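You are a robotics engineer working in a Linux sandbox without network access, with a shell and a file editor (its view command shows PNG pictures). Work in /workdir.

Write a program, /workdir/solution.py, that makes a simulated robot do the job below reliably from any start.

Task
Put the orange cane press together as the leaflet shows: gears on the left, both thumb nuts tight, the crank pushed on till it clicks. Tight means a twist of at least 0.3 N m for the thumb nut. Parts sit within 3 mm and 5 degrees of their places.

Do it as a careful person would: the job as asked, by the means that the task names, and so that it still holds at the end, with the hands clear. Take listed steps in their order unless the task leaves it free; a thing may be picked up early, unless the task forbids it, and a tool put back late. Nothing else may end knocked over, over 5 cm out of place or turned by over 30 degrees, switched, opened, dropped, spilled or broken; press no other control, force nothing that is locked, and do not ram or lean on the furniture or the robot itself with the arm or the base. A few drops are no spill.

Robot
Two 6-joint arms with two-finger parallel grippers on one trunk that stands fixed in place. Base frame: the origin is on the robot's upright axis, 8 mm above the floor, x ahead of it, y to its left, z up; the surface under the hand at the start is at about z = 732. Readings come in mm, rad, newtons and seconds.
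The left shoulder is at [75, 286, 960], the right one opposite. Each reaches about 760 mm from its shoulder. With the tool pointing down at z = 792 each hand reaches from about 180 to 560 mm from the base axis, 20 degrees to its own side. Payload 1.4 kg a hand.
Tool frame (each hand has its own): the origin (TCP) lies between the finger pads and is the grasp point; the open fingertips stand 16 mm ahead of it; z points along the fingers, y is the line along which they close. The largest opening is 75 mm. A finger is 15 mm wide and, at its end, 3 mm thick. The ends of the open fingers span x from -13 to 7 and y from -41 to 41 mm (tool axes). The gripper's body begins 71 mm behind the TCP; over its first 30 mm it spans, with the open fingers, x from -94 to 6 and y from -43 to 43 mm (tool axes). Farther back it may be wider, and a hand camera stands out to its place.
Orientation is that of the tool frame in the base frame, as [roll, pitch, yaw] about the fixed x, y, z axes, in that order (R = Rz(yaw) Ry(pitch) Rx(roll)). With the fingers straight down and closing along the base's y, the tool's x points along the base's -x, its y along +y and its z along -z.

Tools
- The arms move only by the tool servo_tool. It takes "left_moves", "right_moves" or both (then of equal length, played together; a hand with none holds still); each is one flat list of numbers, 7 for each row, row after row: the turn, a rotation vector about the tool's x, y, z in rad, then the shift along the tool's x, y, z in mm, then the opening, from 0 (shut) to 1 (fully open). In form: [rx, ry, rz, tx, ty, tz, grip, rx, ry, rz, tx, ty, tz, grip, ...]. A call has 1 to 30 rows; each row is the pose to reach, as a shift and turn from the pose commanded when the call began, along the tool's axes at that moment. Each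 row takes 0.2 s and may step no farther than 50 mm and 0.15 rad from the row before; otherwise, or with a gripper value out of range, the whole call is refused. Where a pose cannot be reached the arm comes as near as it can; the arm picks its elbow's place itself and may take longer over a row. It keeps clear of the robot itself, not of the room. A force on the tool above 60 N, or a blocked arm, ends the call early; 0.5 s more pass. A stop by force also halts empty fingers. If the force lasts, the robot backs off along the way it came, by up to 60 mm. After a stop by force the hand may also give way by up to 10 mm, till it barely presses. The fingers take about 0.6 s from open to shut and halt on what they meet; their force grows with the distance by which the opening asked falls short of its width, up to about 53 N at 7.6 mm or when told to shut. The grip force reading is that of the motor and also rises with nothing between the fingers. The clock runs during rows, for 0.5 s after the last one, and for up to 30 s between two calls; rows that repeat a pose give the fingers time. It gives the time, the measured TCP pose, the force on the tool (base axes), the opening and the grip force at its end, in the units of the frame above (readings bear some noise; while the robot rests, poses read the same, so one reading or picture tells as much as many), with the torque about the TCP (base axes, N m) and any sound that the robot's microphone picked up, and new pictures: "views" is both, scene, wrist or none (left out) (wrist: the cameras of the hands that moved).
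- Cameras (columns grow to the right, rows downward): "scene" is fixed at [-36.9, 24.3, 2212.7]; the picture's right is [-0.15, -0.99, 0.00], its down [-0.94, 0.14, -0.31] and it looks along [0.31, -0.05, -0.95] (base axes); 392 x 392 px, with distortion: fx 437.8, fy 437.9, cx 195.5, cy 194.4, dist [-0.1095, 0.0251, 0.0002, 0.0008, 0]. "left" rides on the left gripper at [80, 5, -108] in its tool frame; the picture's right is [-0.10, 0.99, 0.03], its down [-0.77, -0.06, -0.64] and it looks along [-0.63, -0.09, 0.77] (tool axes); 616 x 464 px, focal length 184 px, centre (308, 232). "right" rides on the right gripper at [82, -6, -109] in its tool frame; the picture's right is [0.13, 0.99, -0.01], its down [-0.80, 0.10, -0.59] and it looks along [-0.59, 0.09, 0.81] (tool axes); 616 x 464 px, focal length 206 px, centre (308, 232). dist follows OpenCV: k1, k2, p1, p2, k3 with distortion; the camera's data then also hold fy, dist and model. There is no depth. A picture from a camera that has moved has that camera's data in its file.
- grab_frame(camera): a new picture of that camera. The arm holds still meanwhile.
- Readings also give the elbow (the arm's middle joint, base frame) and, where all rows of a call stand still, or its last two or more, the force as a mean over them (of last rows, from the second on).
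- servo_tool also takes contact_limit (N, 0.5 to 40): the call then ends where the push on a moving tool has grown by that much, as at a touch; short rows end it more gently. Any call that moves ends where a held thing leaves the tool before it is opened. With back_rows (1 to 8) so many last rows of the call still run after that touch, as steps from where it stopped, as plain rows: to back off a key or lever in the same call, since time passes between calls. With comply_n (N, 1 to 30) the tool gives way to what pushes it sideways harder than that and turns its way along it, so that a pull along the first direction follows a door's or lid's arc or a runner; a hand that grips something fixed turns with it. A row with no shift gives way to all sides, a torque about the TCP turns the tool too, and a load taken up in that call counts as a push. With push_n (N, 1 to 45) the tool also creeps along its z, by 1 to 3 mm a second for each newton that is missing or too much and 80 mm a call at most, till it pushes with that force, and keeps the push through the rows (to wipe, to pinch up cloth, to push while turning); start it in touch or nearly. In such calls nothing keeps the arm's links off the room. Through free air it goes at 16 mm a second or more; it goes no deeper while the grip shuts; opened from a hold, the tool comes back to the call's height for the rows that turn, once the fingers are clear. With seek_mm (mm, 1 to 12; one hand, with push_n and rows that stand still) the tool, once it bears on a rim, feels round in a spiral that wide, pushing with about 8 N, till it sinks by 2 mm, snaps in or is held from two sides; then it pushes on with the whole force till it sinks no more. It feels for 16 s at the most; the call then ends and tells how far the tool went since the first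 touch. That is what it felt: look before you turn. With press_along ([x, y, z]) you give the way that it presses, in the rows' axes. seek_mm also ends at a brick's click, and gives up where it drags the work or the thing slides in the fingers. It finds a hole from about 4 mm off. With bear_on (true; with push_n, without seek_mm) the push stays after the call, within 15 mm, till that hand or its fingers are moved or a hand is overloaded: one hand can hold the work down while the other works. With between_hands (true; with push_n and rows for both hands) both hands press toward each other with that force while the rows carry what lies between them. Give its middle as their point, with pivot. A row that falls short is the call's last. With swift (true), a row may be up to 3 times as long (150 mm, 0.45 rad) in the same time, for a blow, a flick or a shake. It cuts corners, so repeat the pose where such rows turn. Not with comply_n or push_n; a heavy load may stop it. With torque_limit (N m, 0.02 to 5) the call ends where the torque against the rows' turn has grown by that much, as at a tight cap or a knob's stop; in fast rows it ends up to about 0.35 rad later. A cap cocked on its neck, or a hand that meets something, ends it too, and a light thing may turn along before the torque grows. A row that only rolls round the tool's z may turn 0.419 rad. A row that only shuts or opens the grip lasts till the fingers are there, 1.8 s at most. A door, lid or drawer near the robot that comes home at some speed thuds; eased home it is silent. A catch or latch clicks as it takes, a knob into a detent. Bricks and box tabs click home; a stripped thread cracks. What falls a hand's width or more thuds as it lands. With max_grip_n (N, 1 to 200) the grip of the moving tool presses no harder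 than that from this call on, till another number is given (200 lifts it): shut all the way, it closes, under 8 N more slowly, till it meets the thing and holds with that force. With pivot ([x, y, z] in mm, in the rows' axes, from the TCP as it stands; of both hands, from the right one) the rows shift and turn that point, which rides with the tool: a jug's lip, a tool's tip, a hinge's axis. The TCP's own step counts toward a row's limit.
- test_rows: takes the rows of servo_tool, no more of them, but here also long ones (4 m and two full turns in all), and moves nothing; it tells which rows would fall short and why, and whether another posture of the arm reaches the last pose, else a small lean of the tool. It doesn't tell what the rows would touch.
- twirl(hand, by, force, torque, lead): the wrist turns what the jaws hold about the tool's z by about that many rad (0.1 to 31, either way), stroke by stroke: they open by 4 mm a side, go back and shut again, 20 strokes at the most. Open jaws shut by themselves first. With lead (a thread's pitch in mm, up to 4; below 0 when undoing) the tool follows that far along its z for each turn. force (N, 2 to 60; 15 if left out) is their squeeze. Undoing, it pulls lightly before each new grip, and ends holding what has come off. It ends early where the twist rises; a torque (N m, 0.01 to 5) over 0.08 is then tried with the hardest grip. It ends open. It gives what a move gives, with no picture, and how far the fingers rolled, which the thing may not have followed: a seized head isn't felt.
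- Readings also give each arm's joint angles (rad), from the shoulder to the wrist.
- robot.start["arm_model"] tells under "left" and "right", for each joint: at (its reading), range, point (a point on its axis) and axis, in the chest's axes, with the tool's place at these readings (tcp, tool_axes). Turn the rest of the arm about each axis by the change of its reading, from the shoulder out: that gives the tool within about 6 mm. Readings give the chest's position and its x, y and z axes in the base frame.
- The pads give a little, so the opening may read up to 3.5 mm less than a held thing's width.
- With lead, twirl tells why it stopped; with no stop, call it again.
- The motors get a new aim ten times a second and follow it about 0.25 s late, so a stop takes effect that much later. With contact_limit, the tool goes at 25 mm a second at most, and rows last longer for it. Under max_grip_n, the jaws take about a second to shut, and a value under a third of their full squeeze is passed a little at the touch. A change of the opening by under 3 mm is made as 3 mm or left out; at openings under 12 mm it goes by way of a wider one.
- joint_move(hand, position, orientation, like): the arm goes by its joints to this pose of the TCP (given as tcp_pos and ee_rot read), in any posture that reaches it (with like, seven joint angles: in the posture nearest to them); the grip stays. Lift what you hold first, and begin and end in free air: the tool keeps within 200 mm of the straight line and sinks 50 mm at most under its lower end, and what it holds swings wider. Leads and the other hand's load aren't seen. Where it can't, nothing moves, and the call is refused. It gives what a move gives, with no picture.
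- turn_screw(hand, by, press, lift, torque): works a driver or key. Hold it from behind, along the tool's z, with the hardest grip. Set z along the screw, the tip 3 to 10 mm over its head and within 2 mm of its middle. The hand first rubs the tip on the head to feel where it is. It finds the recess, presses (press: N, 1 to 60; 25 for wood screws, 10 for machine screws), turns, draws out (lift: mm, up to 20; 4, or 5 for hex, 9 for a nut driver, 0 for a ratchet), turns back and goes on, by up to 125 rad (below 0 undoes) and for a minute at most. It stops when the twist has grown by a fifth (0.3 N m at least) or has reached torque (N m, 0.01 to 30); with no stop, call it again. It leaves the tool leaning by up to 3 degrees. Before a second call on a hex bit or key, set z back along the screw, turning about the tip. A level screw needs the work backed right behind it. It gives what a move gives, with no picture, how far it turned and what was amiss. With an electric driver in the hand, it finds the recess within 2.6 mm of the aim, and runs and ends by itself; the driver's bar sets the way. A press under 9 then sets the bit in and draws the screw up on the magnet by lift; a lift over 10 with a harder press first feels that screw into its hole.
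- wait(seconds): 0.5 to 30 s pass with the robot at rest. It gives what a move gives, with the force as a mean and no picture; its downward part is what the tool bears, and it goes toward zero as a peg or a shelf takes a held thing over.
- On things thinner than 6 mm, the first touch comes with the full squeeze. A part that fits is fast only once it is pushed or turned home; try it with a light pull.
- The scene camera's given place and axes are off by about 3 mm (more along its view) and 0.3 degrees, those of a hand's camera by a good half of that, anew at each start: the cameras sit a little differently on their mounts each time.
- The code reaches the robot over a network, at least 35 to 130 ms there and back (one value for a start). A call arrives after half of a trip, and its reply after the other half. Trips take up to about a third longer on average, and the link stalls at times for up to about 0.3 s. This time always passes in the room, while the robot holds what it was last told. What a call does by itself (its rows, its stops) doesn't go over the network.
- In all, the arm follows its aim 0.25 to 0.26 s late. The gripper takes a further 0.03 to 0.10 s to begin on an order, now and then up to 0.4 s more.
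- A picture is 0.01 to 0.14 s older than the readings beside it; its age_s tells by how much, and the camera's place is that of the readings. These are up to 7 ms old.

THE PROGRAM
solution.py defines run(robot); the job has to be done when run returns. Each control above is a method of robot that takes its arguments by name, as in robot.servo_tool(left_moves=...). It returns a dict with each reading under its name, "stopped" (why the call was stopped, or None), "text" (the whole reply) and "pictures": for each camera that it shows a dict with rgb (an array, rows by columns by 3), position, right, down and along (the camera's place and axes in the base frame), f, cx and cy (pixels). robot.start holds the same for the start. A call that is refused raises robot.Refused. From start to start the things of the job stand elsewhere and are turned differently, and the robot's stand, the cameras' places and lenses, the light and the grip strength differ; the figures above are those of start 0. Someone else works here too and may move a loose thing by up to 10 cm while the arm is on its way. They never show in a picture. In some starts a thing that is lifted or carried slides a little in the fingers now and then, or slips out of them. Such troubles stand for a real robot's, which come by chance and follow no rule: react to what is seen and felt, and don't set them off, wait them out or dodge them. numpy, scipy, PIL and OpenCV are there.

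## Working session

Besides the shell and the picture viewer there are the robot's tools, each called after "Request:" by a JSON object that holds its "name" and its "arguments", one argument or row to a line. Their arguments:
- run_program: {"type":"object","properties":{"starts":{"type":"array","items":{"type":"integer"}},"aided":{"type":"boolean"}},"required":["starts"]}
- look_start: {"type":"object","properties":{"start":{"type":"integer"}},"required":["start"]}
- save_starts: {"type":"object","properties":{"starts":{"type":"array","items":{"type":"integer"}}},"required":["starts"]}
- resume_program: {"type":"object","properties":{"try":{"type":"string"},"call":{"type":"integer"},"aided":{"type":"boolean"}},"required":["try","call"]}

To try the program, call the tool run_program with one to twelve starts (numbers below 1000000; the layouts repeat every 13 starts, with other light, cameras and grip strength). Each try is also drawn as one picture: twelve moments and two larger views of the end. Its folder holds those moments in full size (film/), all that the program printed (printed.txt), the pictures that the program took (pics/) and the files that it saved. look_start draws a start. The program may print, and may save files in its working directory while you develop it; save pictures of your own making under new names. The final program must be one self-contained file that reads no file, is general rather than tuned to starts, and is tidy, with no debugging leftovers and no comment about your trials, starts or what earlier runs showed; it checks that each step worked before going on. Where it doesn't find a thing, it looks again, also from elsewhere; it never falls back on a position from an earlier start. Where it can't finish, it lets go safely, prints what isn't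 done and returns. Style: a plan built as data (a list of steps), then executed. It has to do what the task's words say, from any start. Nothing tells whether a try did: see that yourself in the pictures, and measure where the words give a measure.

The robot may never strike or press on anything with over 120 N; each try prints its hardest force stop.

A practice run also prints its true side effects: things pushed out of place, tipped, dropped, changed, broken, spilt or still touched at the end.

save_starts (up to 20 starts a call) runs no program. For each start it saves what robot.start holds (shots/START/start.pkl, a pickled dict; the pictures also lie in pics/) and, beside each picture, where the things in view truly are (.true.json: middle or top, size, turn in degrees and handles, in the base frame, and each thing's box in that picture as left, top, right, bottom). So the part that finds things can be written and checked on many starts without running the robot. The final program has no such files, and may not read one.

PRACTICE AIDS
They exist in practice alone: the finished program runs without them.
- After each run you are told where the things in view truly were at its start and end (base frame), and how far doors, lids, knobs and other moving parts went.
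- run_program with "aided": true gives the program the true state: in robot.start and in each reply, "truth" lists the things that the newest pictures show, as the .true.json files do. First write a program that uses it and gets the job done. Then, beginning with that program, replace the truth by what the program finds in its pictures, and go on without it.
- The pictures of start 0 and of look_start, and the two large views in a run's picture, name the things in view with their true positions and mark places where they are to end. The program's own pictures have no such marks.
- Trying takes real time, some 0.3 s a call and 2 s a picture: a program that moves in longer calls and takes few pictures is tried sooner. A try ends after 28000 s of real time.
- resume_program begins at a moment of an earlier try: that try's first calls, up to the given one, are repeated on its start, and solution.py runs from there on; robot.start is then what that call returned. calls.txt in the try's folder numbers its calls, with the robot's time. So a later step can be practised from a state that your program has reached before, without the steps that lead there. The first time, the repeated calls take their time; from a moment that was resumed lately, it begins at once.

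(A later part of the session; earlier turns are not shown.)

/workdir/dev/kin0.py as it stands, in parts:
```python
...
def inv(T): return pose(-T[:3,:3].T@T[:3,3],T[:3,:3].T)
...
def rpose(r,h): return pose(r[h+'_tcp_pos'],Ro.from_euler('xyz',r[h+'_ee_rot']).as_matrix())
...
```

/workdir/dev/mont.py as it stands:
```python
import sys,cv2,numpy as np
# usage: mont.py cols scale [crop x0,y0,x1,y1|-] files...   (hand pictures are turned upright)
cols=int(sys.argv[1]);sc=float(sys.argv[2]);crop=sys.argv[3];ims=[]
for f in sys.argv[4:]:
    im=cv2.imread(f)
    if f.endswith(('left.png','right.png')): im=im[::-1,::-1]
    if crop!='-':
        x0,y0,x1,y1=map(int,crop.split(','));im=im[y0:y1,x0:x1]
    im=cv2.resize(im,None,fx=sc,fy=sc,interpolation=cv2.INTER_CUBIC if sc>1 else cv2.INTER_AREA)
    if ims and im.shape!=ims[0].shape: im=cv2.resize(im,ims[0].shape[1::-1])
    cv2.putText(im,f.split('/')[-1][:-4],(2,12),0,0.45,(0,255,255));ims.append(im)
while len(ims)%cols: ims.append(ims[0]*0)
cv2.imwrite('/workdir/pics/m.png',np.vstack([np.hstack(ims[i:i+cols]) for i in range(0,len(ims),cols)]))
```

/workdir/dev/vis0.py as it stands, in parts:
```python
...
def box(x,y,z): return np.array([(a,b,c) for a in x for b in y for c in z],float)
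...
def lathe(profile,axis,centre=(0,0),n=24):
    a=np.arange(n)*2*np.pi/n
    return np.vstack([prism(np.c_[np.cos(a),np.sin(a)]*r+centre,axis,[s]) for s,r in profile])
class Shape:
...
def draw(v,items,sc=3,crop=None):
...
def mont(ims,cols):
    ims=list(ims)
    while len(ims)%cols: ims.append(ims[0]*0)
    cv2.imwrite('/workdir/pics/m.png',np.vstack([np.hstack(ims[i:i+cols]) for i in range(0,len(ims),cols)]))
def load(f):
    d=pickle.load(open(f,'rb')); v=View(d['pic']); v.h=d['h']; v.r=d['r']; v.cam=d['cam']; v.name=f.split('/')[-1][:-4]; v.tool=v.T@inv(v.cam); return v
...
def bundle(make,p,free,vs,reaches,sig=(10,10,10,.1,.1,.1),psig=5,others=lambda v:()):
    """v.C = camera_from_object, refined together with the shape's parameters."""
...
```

Request:
{"name": "run_program", "arguments": {
  "starts": [43],
  "aided": true
}}

```text
start 43: the program ran to its end; ended at 59 s after 56 calls; force stops 0; side effects: none; picture: runs/011_start43/film.png
truly, at the start (base frame, mm): juice pan middle [250.0, 247.0, 751.0], turned -103.0 degrees; brass bearing middle [562.0, 362.0, 750.0], turned -164.0 degrees; brass bearing middle [245.0, -30.0, 750.0], turned 150.0 degrees; white bearing middle [459.0, 44.0, 762.0], turned -64.0 degrees; white bearing middle [475.0, 311.0, 762.0], turned 11.0 degrees; black bearing middle [370.0, 389.0, 756.0], turned -112.0 degrees; black bearing middle [437.0, 242.0, 756.0], turned -43.0 degrees; green gear roller middle [361.0, -184.0, 771.0], turned -90.0 degrees; blue gear roller middle [432.0, -172.0, 771.0], turned -104.0 degrees; top plate middle [588.0, 159.0, 754.0], turned -86.0 degrees; thumb nut middle [233.0, 161.0, 748.0], turned -133.0 degrees; thumb nut middle [215.0, 37.0, 748.0],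 turned -88.0 degrees; press crank middle [226.0, -142.0, 751.0], turned -178.0 degrees; roller rest middle [396.0, -178.0, 749.0], turned -70.0 degrees; press leaflet middle [684.0, -200.0, 873.0], turned -85.0 degrees
truly, at the end (base frame, mm): juice pan middle [250.0, 247.0, 751.0], turned -103.0 degrees; brass bearing middle [245.0, -30.0, 750.0], turned 150.0 degrees; white bearing middle [459.0, 44.0, 762.0], turned -64.0 degrees; green gear roller middle [361.0, -184.0, 771.0], turned -90.0 degrees; blue gear roller middle [432.0, -172.0, 771.0], turned -104.0 degrees; top plate middle [588.0, 159.0, 754.0], turned -86.0 degrees; thumb nut middle [233.0, 161.0, 748.0], turned -133.0 degrees; thumb nut middle [215.0, 37.0, 748.0], turned -88.0 degrees; press crank middle [226.0, -142.0, 751.0], turned -178.0 degrees; roller rest middle [396.0, -178.0, 749.0], turned -70.0 degrees; press leaflet middle [684.0, -200.0, 873.0], turned -85.0 degrees
```

```bash
cd /workdir; r=$(ls -d runs/* | tail -1); cat $r/log.txt; python3 dev/mont.py 4 2.4 210,160,410,370 $r/g*_left.png
```

```text
0 0.0 41.1
0.3 22.0 0.0
0.6 45.0 0.0
1 75.0 0.0
```

View /workdir/pics/m.png

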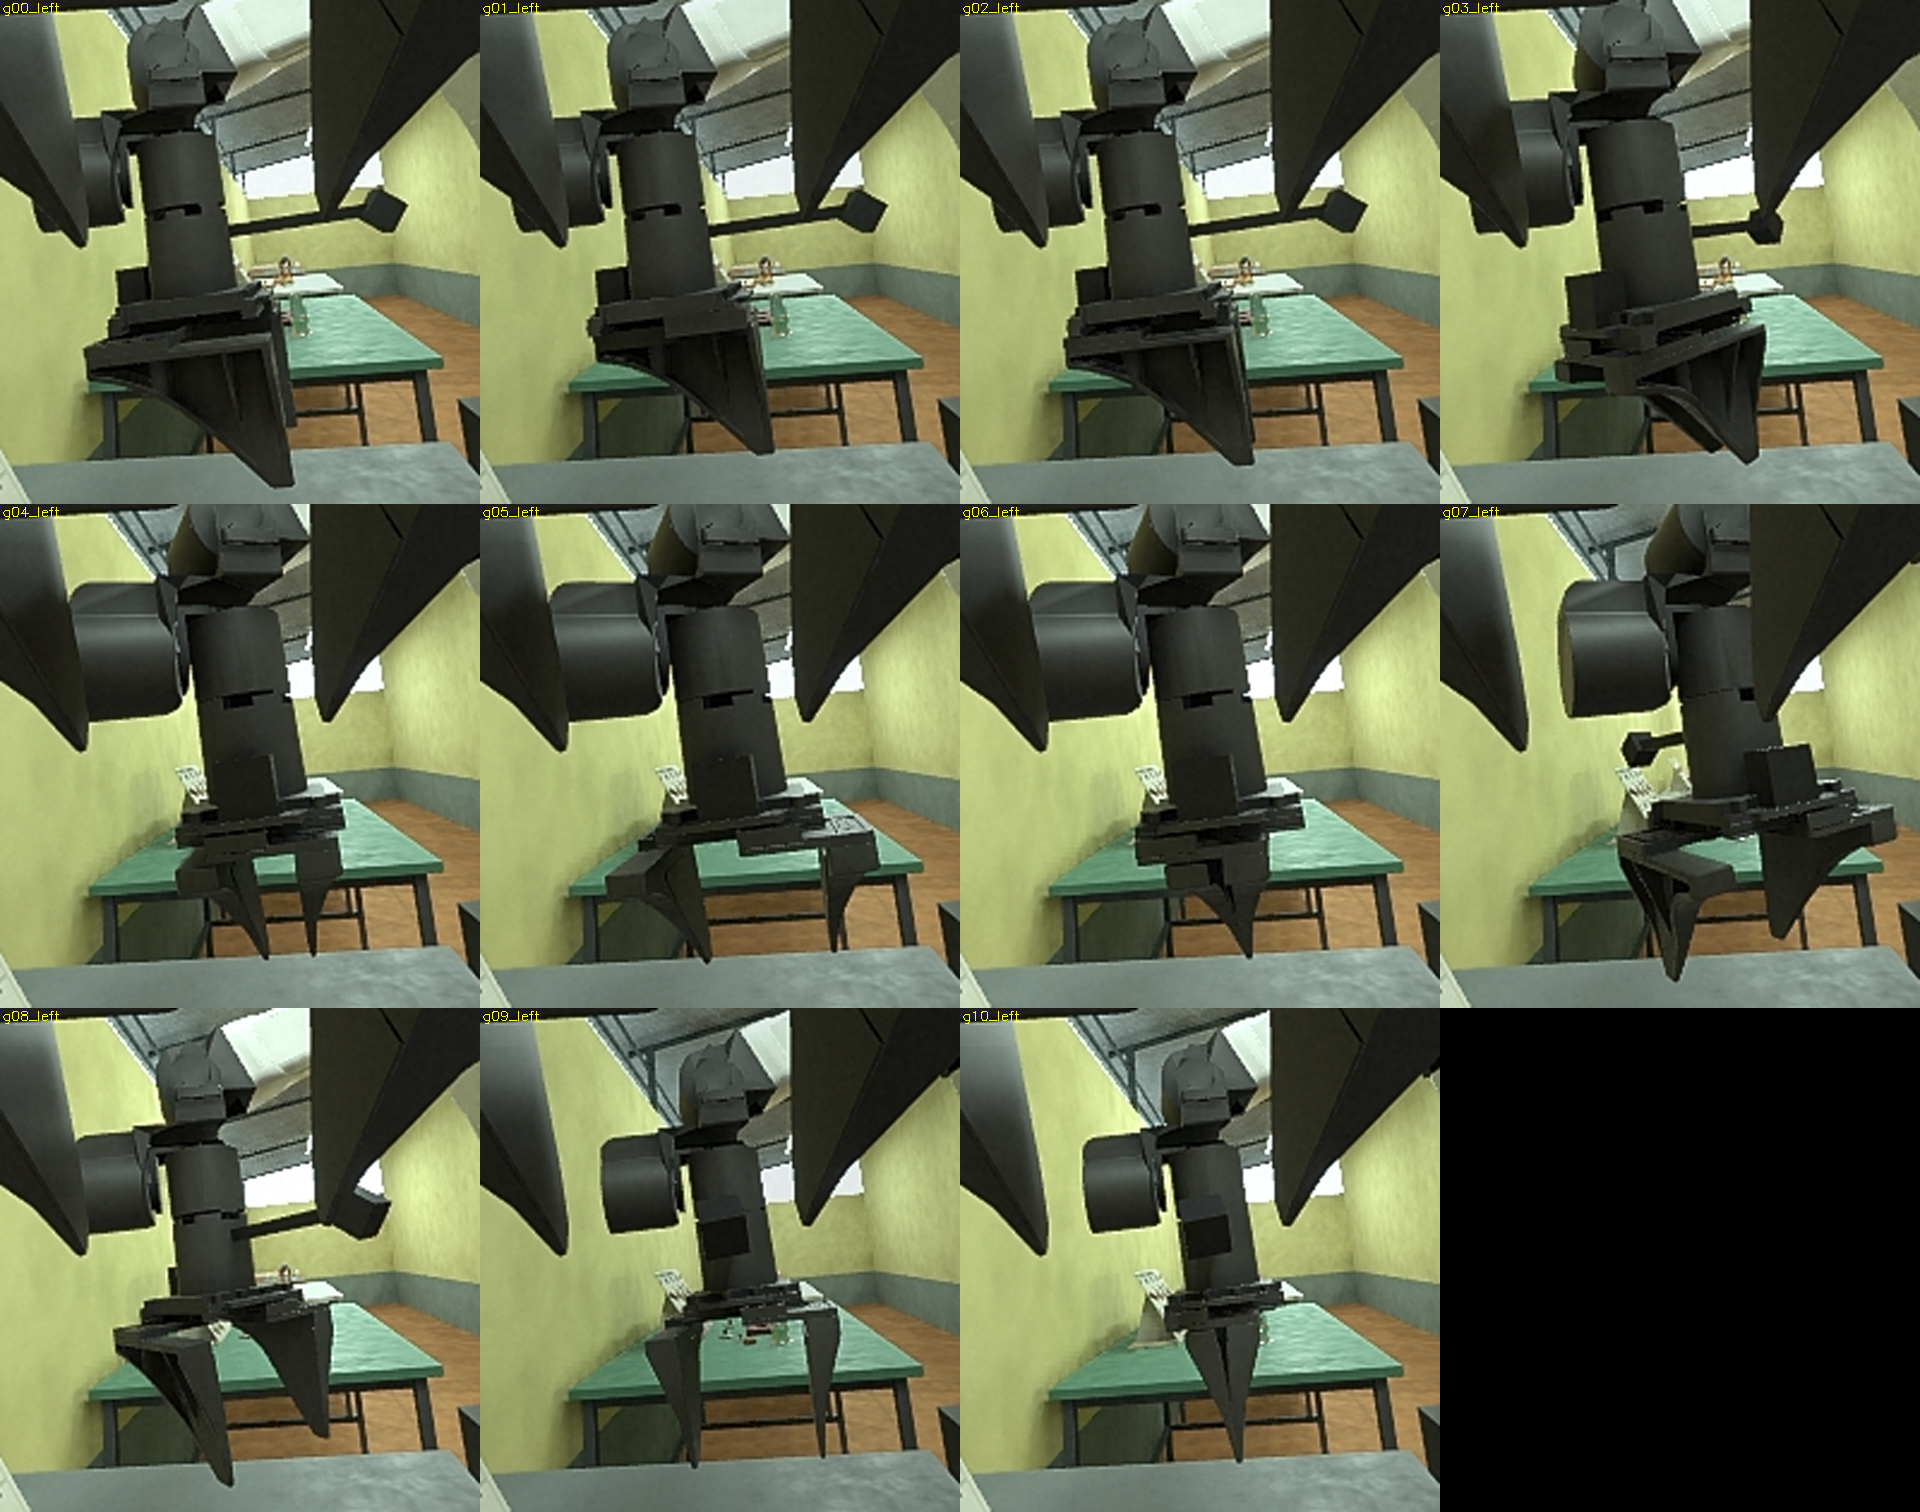

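```bash
cd /workdir/dev; cat > gr0.py <<'EOF'
from vis0 import *
def gripper(w,xt0,xt1,zt,xf,zb,tb,xk,zk,tk,zm,tm,tt,xm):
    S=[box((-84,-4),(-43,43),(-84,-71)),lathe([(-84,29),(-190,29)],2,(-44,0),16),box((-94,-70),(-16,16),(-104,-71)),
       box((72,106),(-20,12),(-134,-100)),box((-20,80),(-5,5),(-122,-112))]
    for s in(-1,1):
        P=lambda L:np.array([(x,s*(w/2+y),z) for x,y,z in L],float)
        S.append(P([(xt0,0,zt),(xt1,0,zt),(xt0,tt,zt),(xt1,tt,zt),(xf,0,zm),(xf,tm,zm),(xm,0,zm),(xm,tm,zm)]))
        S.append(P([(xf,0,zm),(xf,tm,zm),(xm,0,zm),(xm,tm,zm),(xf,0,zb),(xf,tb,zb),(xk,0,zk),(xk,tm+(tb-tm)*(zk-zm)/(zb-zm),zk),(xk,0,zb),(xk,tb,zb)]))
        S.append(P([(xk,0,zk),(xk,tk,zk),(xk,0,zb),(xk,tb,zb),(-92,8,zb+3),(-92,tb,zb+3),(-92,8,zb),(-92,tb,zb)]))
        S.append(P([(x,y,z) for x in(-92,-4) for y in (0,tb) for z in (zb,-71)]))
    return Shape(S,2)
if __name__=='__main__':
    p=dict(xt0=-3,xt1=4,zt=16,xf=6,zb=-58,tb=20,xk=-50,zk=-36,tk=14,zm=-12,tm=8,tt=2,xm=-26)
    r='../runs/011_start43/'
    ims=[]
    for k in ['p14','p12','o00','o02']:
        v=load(r+k+'.pkl'); ims.append(draw(v,[(gripper(v.r[v.h+'_gripper_width'],**p),inv(v.cam))],3)[150:850,400:1400][::1,::1])
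    for k in ['g00','g09']:
        v=load(r+k+'.pkl'); v.C=inv(v.T)@rpose(v.r,'right'); 
        p['w']=75; S=bundle(gripper,p,[],[v],[14,14,12,10,8,8,6,6,4,4,3,3,2]); del p['w']
        ims.append(np.pad(draw(v,[(S,v.C)],4,700),((0,0),(0,300),(0,0))))
    mont(ims,2)
EOF
python3 gr0.py
```

```text
{} rms 0.523
{} rms 0.553
```

View /workdir/pics/m.png

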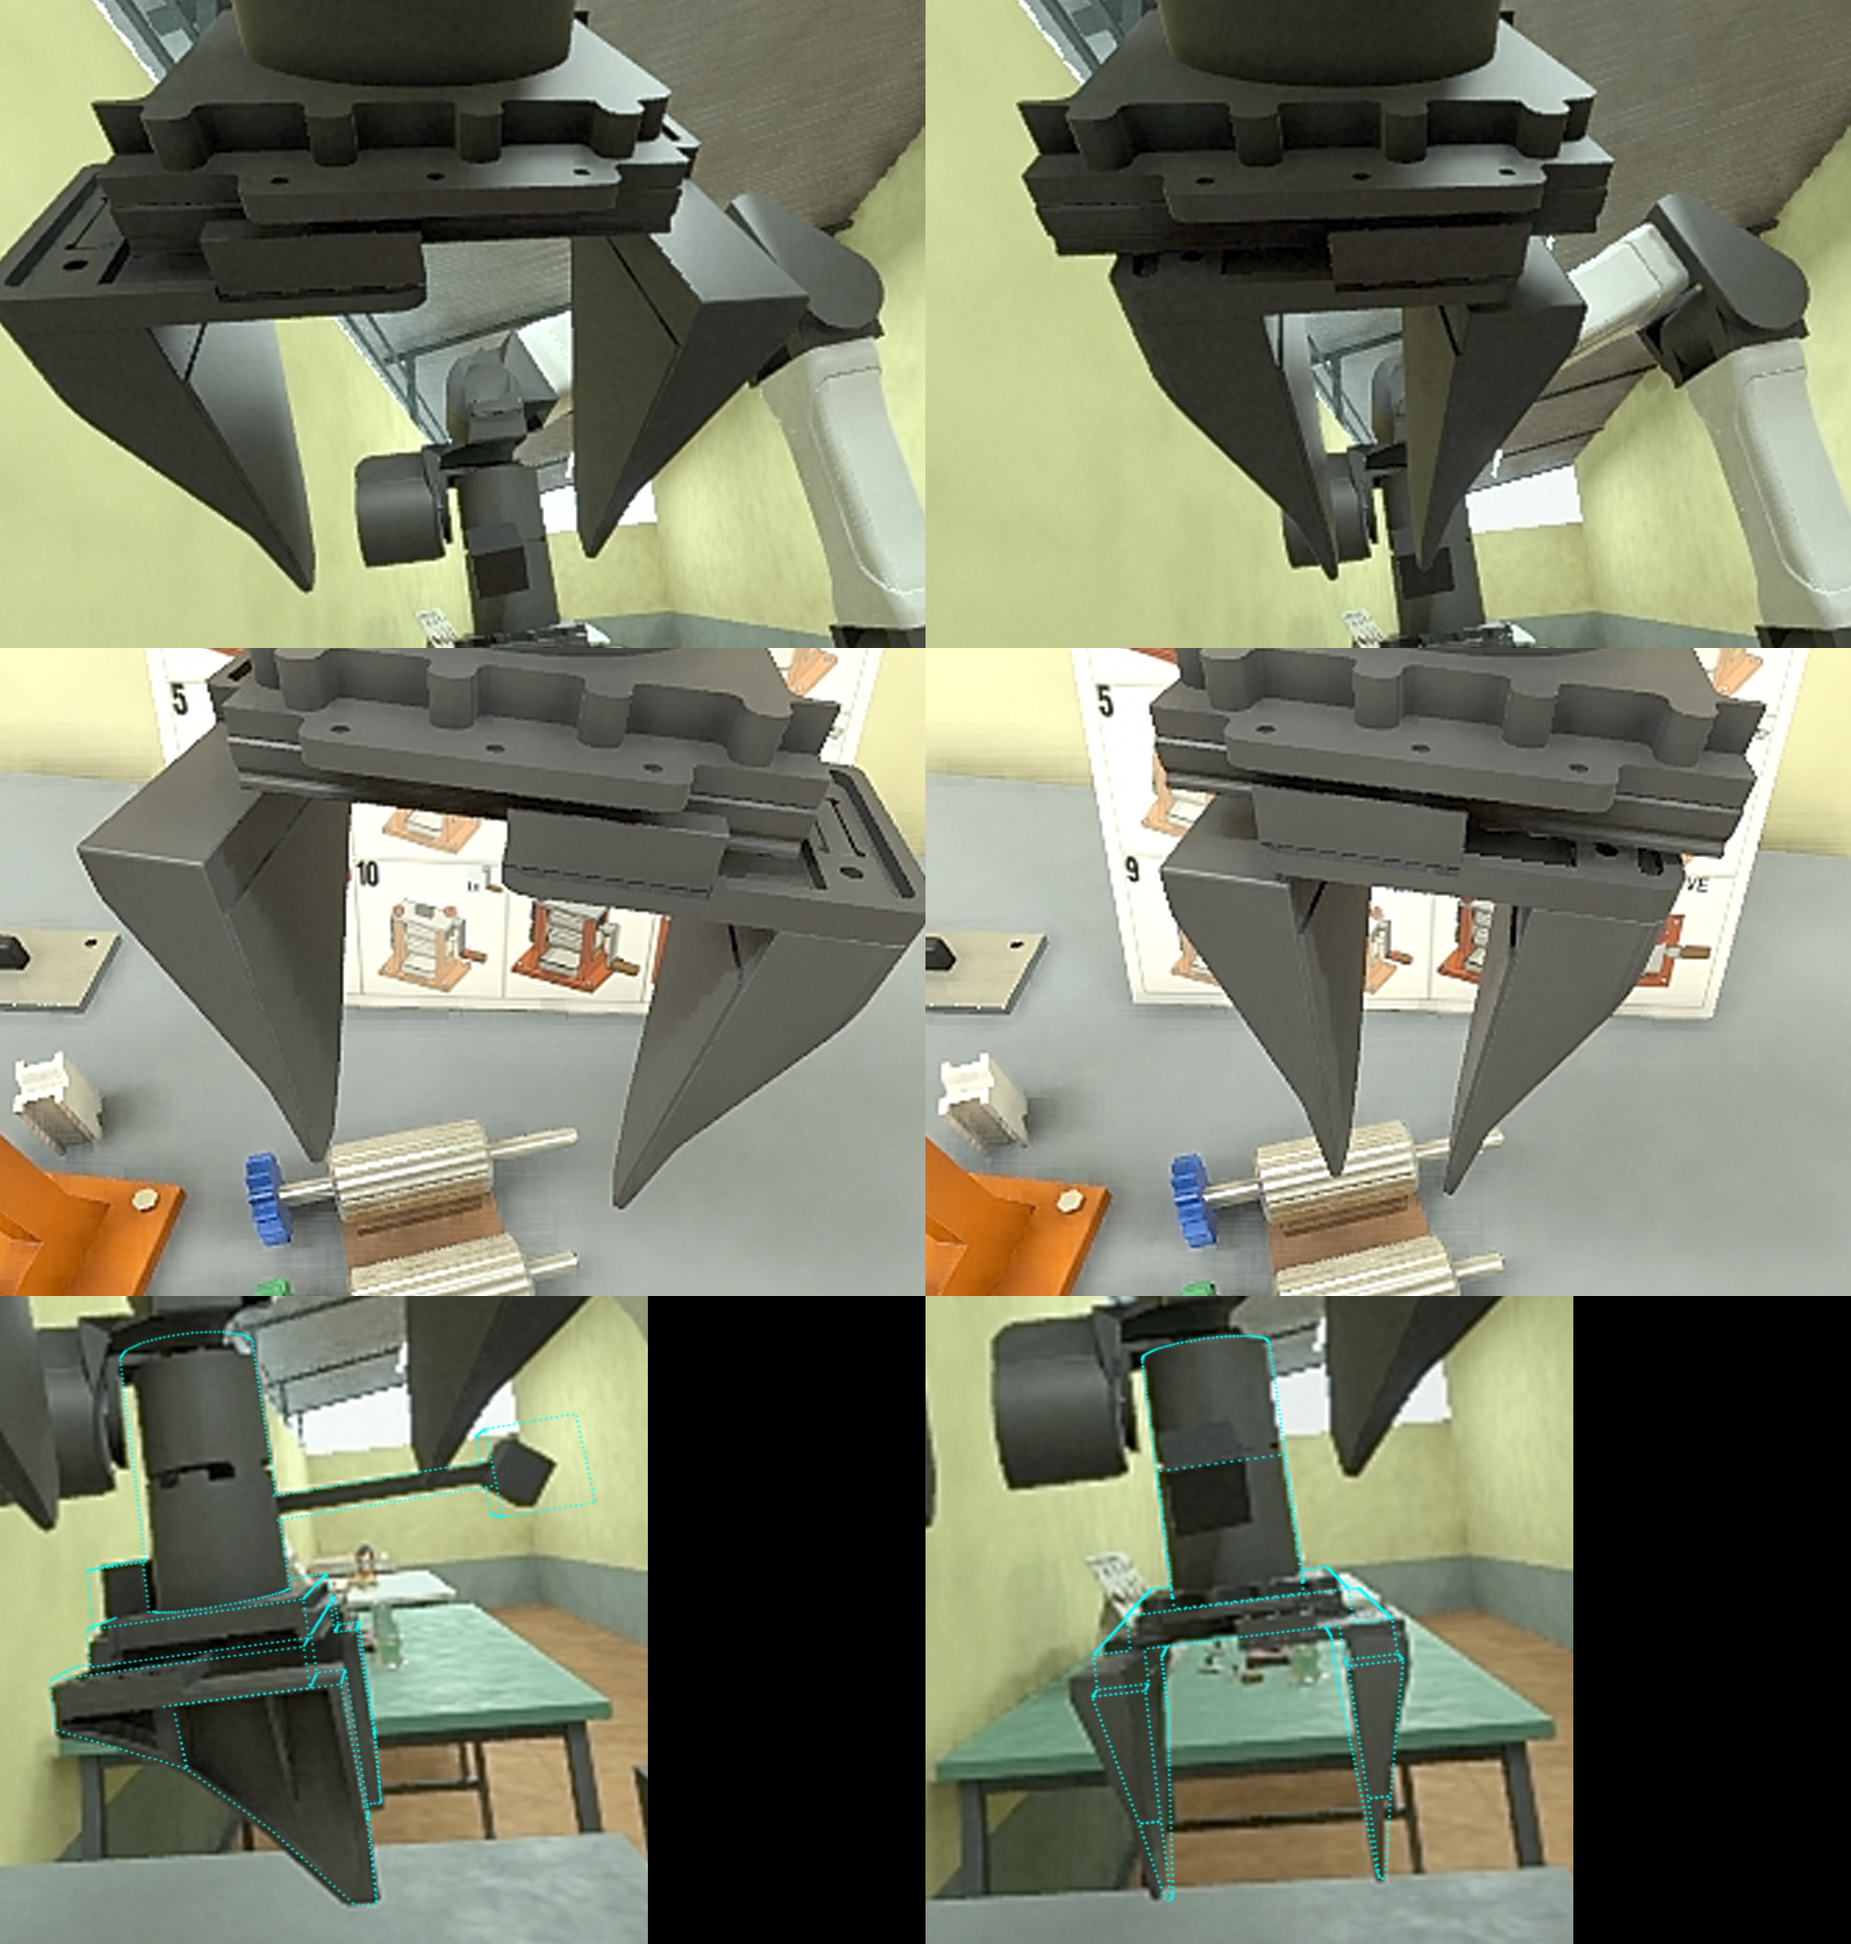

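```bash
cd /workdir; ls; ls dev runs; wc -l dev/*.py; cat dev/kin0.py
```

```text
dev
pics
runs
shots
solution.py
start0
dev:
__pycache__
cal0.py
fr0.py
fr1.pkl
fr1.py
gr0.py
k0.py
kin0.py
mont.py
t1.py
t2.py
vis0.py
zoom.py

runs:
002_start5
003_start0
005_start4
007_start43
008_start43
009_start43
010_start17
010_start30
010_start43
011_start43
   24 dev/cal0.py
   21 dev/fr0.py
   22 dev/fr1.py
   22 dev/gr0.py
   16 dev/k0.py
  109 dev/kin0.py
   13 dev/mont.py
   12 dev/t1.py
   29 dev/t2.py
  141 dev/vis0.py
   15 dev/zoom.py
  424 total
import math, pickle
import numpy as np, cv2
from scipy.spatial.transform import Rotation as Ro
np.set_printoptions(precision=2,suppress=True,linewidth=200)
def rot(v): return cv2.Rodrigues(np.asarray(v,float))[0]
def rvec(R): return Ro.from_matrix(R).as_rotvec()
def Rx(a): return rot([a,0,0])
def Ry(a): return rot([0,a,0])
def Rz(a): return rot([0,0,a])
def pose(p=(0,0,0),R=None):
    T=np.eye(4); T[:3,3]=p
    if R is not None: T[:3,:3]=R
    return T
def inv(T): return pose(-T[:3,:3].T@T[:3,3],T[:3,:3].T)
LO=np.array([-2.58,-1.535,0.035,-1.535,0.035,-2.059]); HI=np.array([3.01,2.059,3.054,1.535,3.106,2.059])
SG={'left':-1,'right':1}
TOOL=np.array([[0,0,1.],[0,1,0],[-1,0,0]])
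def fk(h,q):
    s=SG[h]
    T=pose((60,-300*s,960),Rz(s*q[0]))@pose((20,0,0),Ry(q[1]))@pose((0,0,264),Ry(q[2]-np.pi/2))@pose((245,0,60),Ry(q[3]))@pose((74,0,0),Rz(-s*(q[4]-np.pi/2)))@pose((166.3,0,0),Rx(s*q[5]))@pose((0,0,-44),TOOL)
    return T
def ik(h,T):
    s=SG[h]; R=T[:3,:3]
    W=T[:3,3]-44*R[:,0]-166.3*R[:,2]-np.array([60,-300*s,960])
    a=math.atan2(W[1],W[0]); r=math.hypot(W[0],W[1])
    R1=Rz(-a)@R; z=R1[:,2]
    psi=math.asin(max(-1,min(1,z[1]))); phi=math.atan2(-z[2],z[0])
    x=r-20-74*math.cos(phi); y=W[2]+74*math.sin(phi)
    L2=math.hypot(245,60); c=(x*x+y*y-264**2-L2**2)/(2*264*L2)
    if abs(c)>1: return None
    e=math.acos(c)
    q1=math.atan2(x,y)-math.atan2(L2*math.sin(e),264+L2*math.cos(e))
    q2=e+math.atan2(60,245)
    q3=phi-q1-q2+np.pi/2
    M=(Ry(phi)@Rz(psi)).T@R1@TOOL.T
    q5=math.atan2(M[2,1],M[1,1])
    return np.array([s*a,q1,q2,q3,np.pi/2-s*psi,s*q5])
def ok(q,m=0.02): return q is not None and (q>LO+m).all() and (q<HI-m).all()
def rpose(r,h): return pose(r[h+'_tcp_pos'],Ro.from_euler('xyz',r[h+'_ee_rot']).as_matrix())
def rq(r,h): return np.delete(np.array(r[h+'_joint angles']),2)
DOWN=np.array([[-1,0,0],[0,1,0],[0,0,-1.]])
def tool(p,yaw=0,tilt=0,roll=0):
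    return pose(p,Rz(np.radians(yaw))@Ry(-np.radians(tilt))@DOWN@Rz(np.radians(roll)))
class Arm:
    def __init__(s,robot,h):
        s.robot=robot;s.h=h;s.r=robot.start;s.cmd=rpose(s.r,h);s.grip=1.0
        p=robot.start['pictures'].get(h) or robot.grab_frame(camera=h)['pictures'][h]
        s.cam=inv(s.cmd)@pose(p['position'],np.array([p['right'],p['down'],p['along']]).T)
    def rows(s,Ts,grip=None,**kw):
        if grip is not None: s.grip=grip
        for i in range(0,len(Ts),30):
            rows=[]
            for T in Ts[i:i+30]:
                D=inv(s.cmd)@T; rows+=[*map(float,rvec(D[:3,:3])),*map(float,D[:3,3]),s.grip]
            s.r=s.robot.servo_tool(**{s.h+'_moves':rows},**kw); s.cmd=T
            ex=[l for l in s.r['text'].split('\n') if not l.startswith(('left_','right_','clock','chest','right joints','left joints'))]
            if ex or s.r['stopped']: print('  !!',s.r['stopped'],ex)
        return s.r
    def line(s,T,step=30,**kw):
        D=inv(s.cmd)@T; w=rvec(D[:3,:3]); n=int(max(1,np.ceil(np.linalg.norm(D[:3,3])/step),np.ceil(np.linalg.norm(w)/0.13)))
        return s.rows([s.cmd@pose(D[:3,3]*k/n,rot(w*k/n)) for k in range(1,n+1)]+[T],**kw)
    def joint(s,T,**kw):
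        q0=ik(s.h,s.cmd);q1=ik(s.h,T)
        if not ok(q1): print('unreachable',q1); return None
        n=int(max(2,np.abs(q1-q0).sum()/0.08))
        return s.rows([fk(s.h,q0+(q1-q0)*k/n) for k in range(1,n+1)]+[T],**kw)
    def err(s):
        M=rpose(s.r,s.h); q=ik(s.h,s.cmd)
        return M[:3,3]-s.cmd[:3,3],np.degrees(rvec(M[:3,:3]@s.cmd[:3,:3].T)), None if q is None else np.degrees(rq(s.r,s.h)-q)
FR=np.radians([0.3,1.15,0.9,0.85,0.68,0.62]); BI=np.radians([0,0.25,0.05,0,0,0])
class JArm(Arm):
    def __init__(s,robot,h):
        super().__init__(robot,h); s.q=ik(h,s.cmd); s.off=np.zeros(6)
    def qm(s): return ik(s.h,rpose(s.r,s.h))
    def path(s,qs,**kw):
        q=s.qm(); out=[]
        for n in qs:
            d=n-q; s.off=np.where(np.abs(d)>0.0015,np.sign(d)*FR,s.off*0.5); q=np.where(np.abs(d)>0.0015,n,q)
            out.append(np.clip(n+s.off+BI,LO+.003,HI-.003))
        s.q=qs[-1]
        Ts=[]; prev=ik(s.h,s.cmd)
        for n in out+[out[-1]]:
            D=inv(fk(s.h,prev))@fk(s.h,n); k=int(max(1,np.ceil(np.linalg.norm(D[:3,3])/45),np.ceil(np.linalg.norm(rvec(D[:3,:3]))/0.14)))
            Ts+=[fk(s.h,prev+(n-prev)*j/k) for j in range(1,k+1)]; prev=n
        return s.rows(Ts,**kw)
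    def go(s,*Ts,**kw):
        qs=[];q0=s.q
        for T in Ts:
            q1=ik(s.h,T)
            if not ok(q1): print('unreachable',T[:3,3],q1); return None
            D=inv(fk(s.h,q0))@T
            n=int(max(3,np.linalg.norm(D[:3,3])/22,np.linalg.norm(rvec(D[:3,:3]))/0.08))
            qs+=[q0+(q1-q0)*(1-np.cos(np.pi*k/n))/2 for k in range(1,n+1)]; q0=q1
        return s.path(qs,**kw)
    def snap(s,name):
        p=s.robot.grab_frame(camera=s.h)['pictures'][s.h]
        pickle.dump(dict(pic=p,r={k:v for k,v in s.r.items() if k!='pictures'},h=s.h,cam=s.cam),open(name+'.pkl','wb'))
        cv2.imwrite(f'{name}_{s.h}.png',p['rgb'][...,::-1])
def viewpose(P,yaw,tilt,loc):
    T=tool((0,0,0),yaw,tilt); T[:3,3]=np.array(P)-T[:3,:3]@np.array(loc); return T
def up(T,z):
    T=T.copy();T[2,3]=z;return T
def sync(s):
    T=fk(s.h,s.q)
    try:
        s.r=s.robot.joint_move(hand=s.h,position=[float(v) for v in T[:3,3]],orientation=[float(v) for v in Ro.from_matrix(T[:3,:3]).as_euler('xyz')]); s.cmd=T
        print('sync',[l for l in s.r['text'].split('\n') if not l.startswith(('left_','right_','chest'))],*s.err())
    except Exception as e: print('sync',e)
JArm.sync=sync
```

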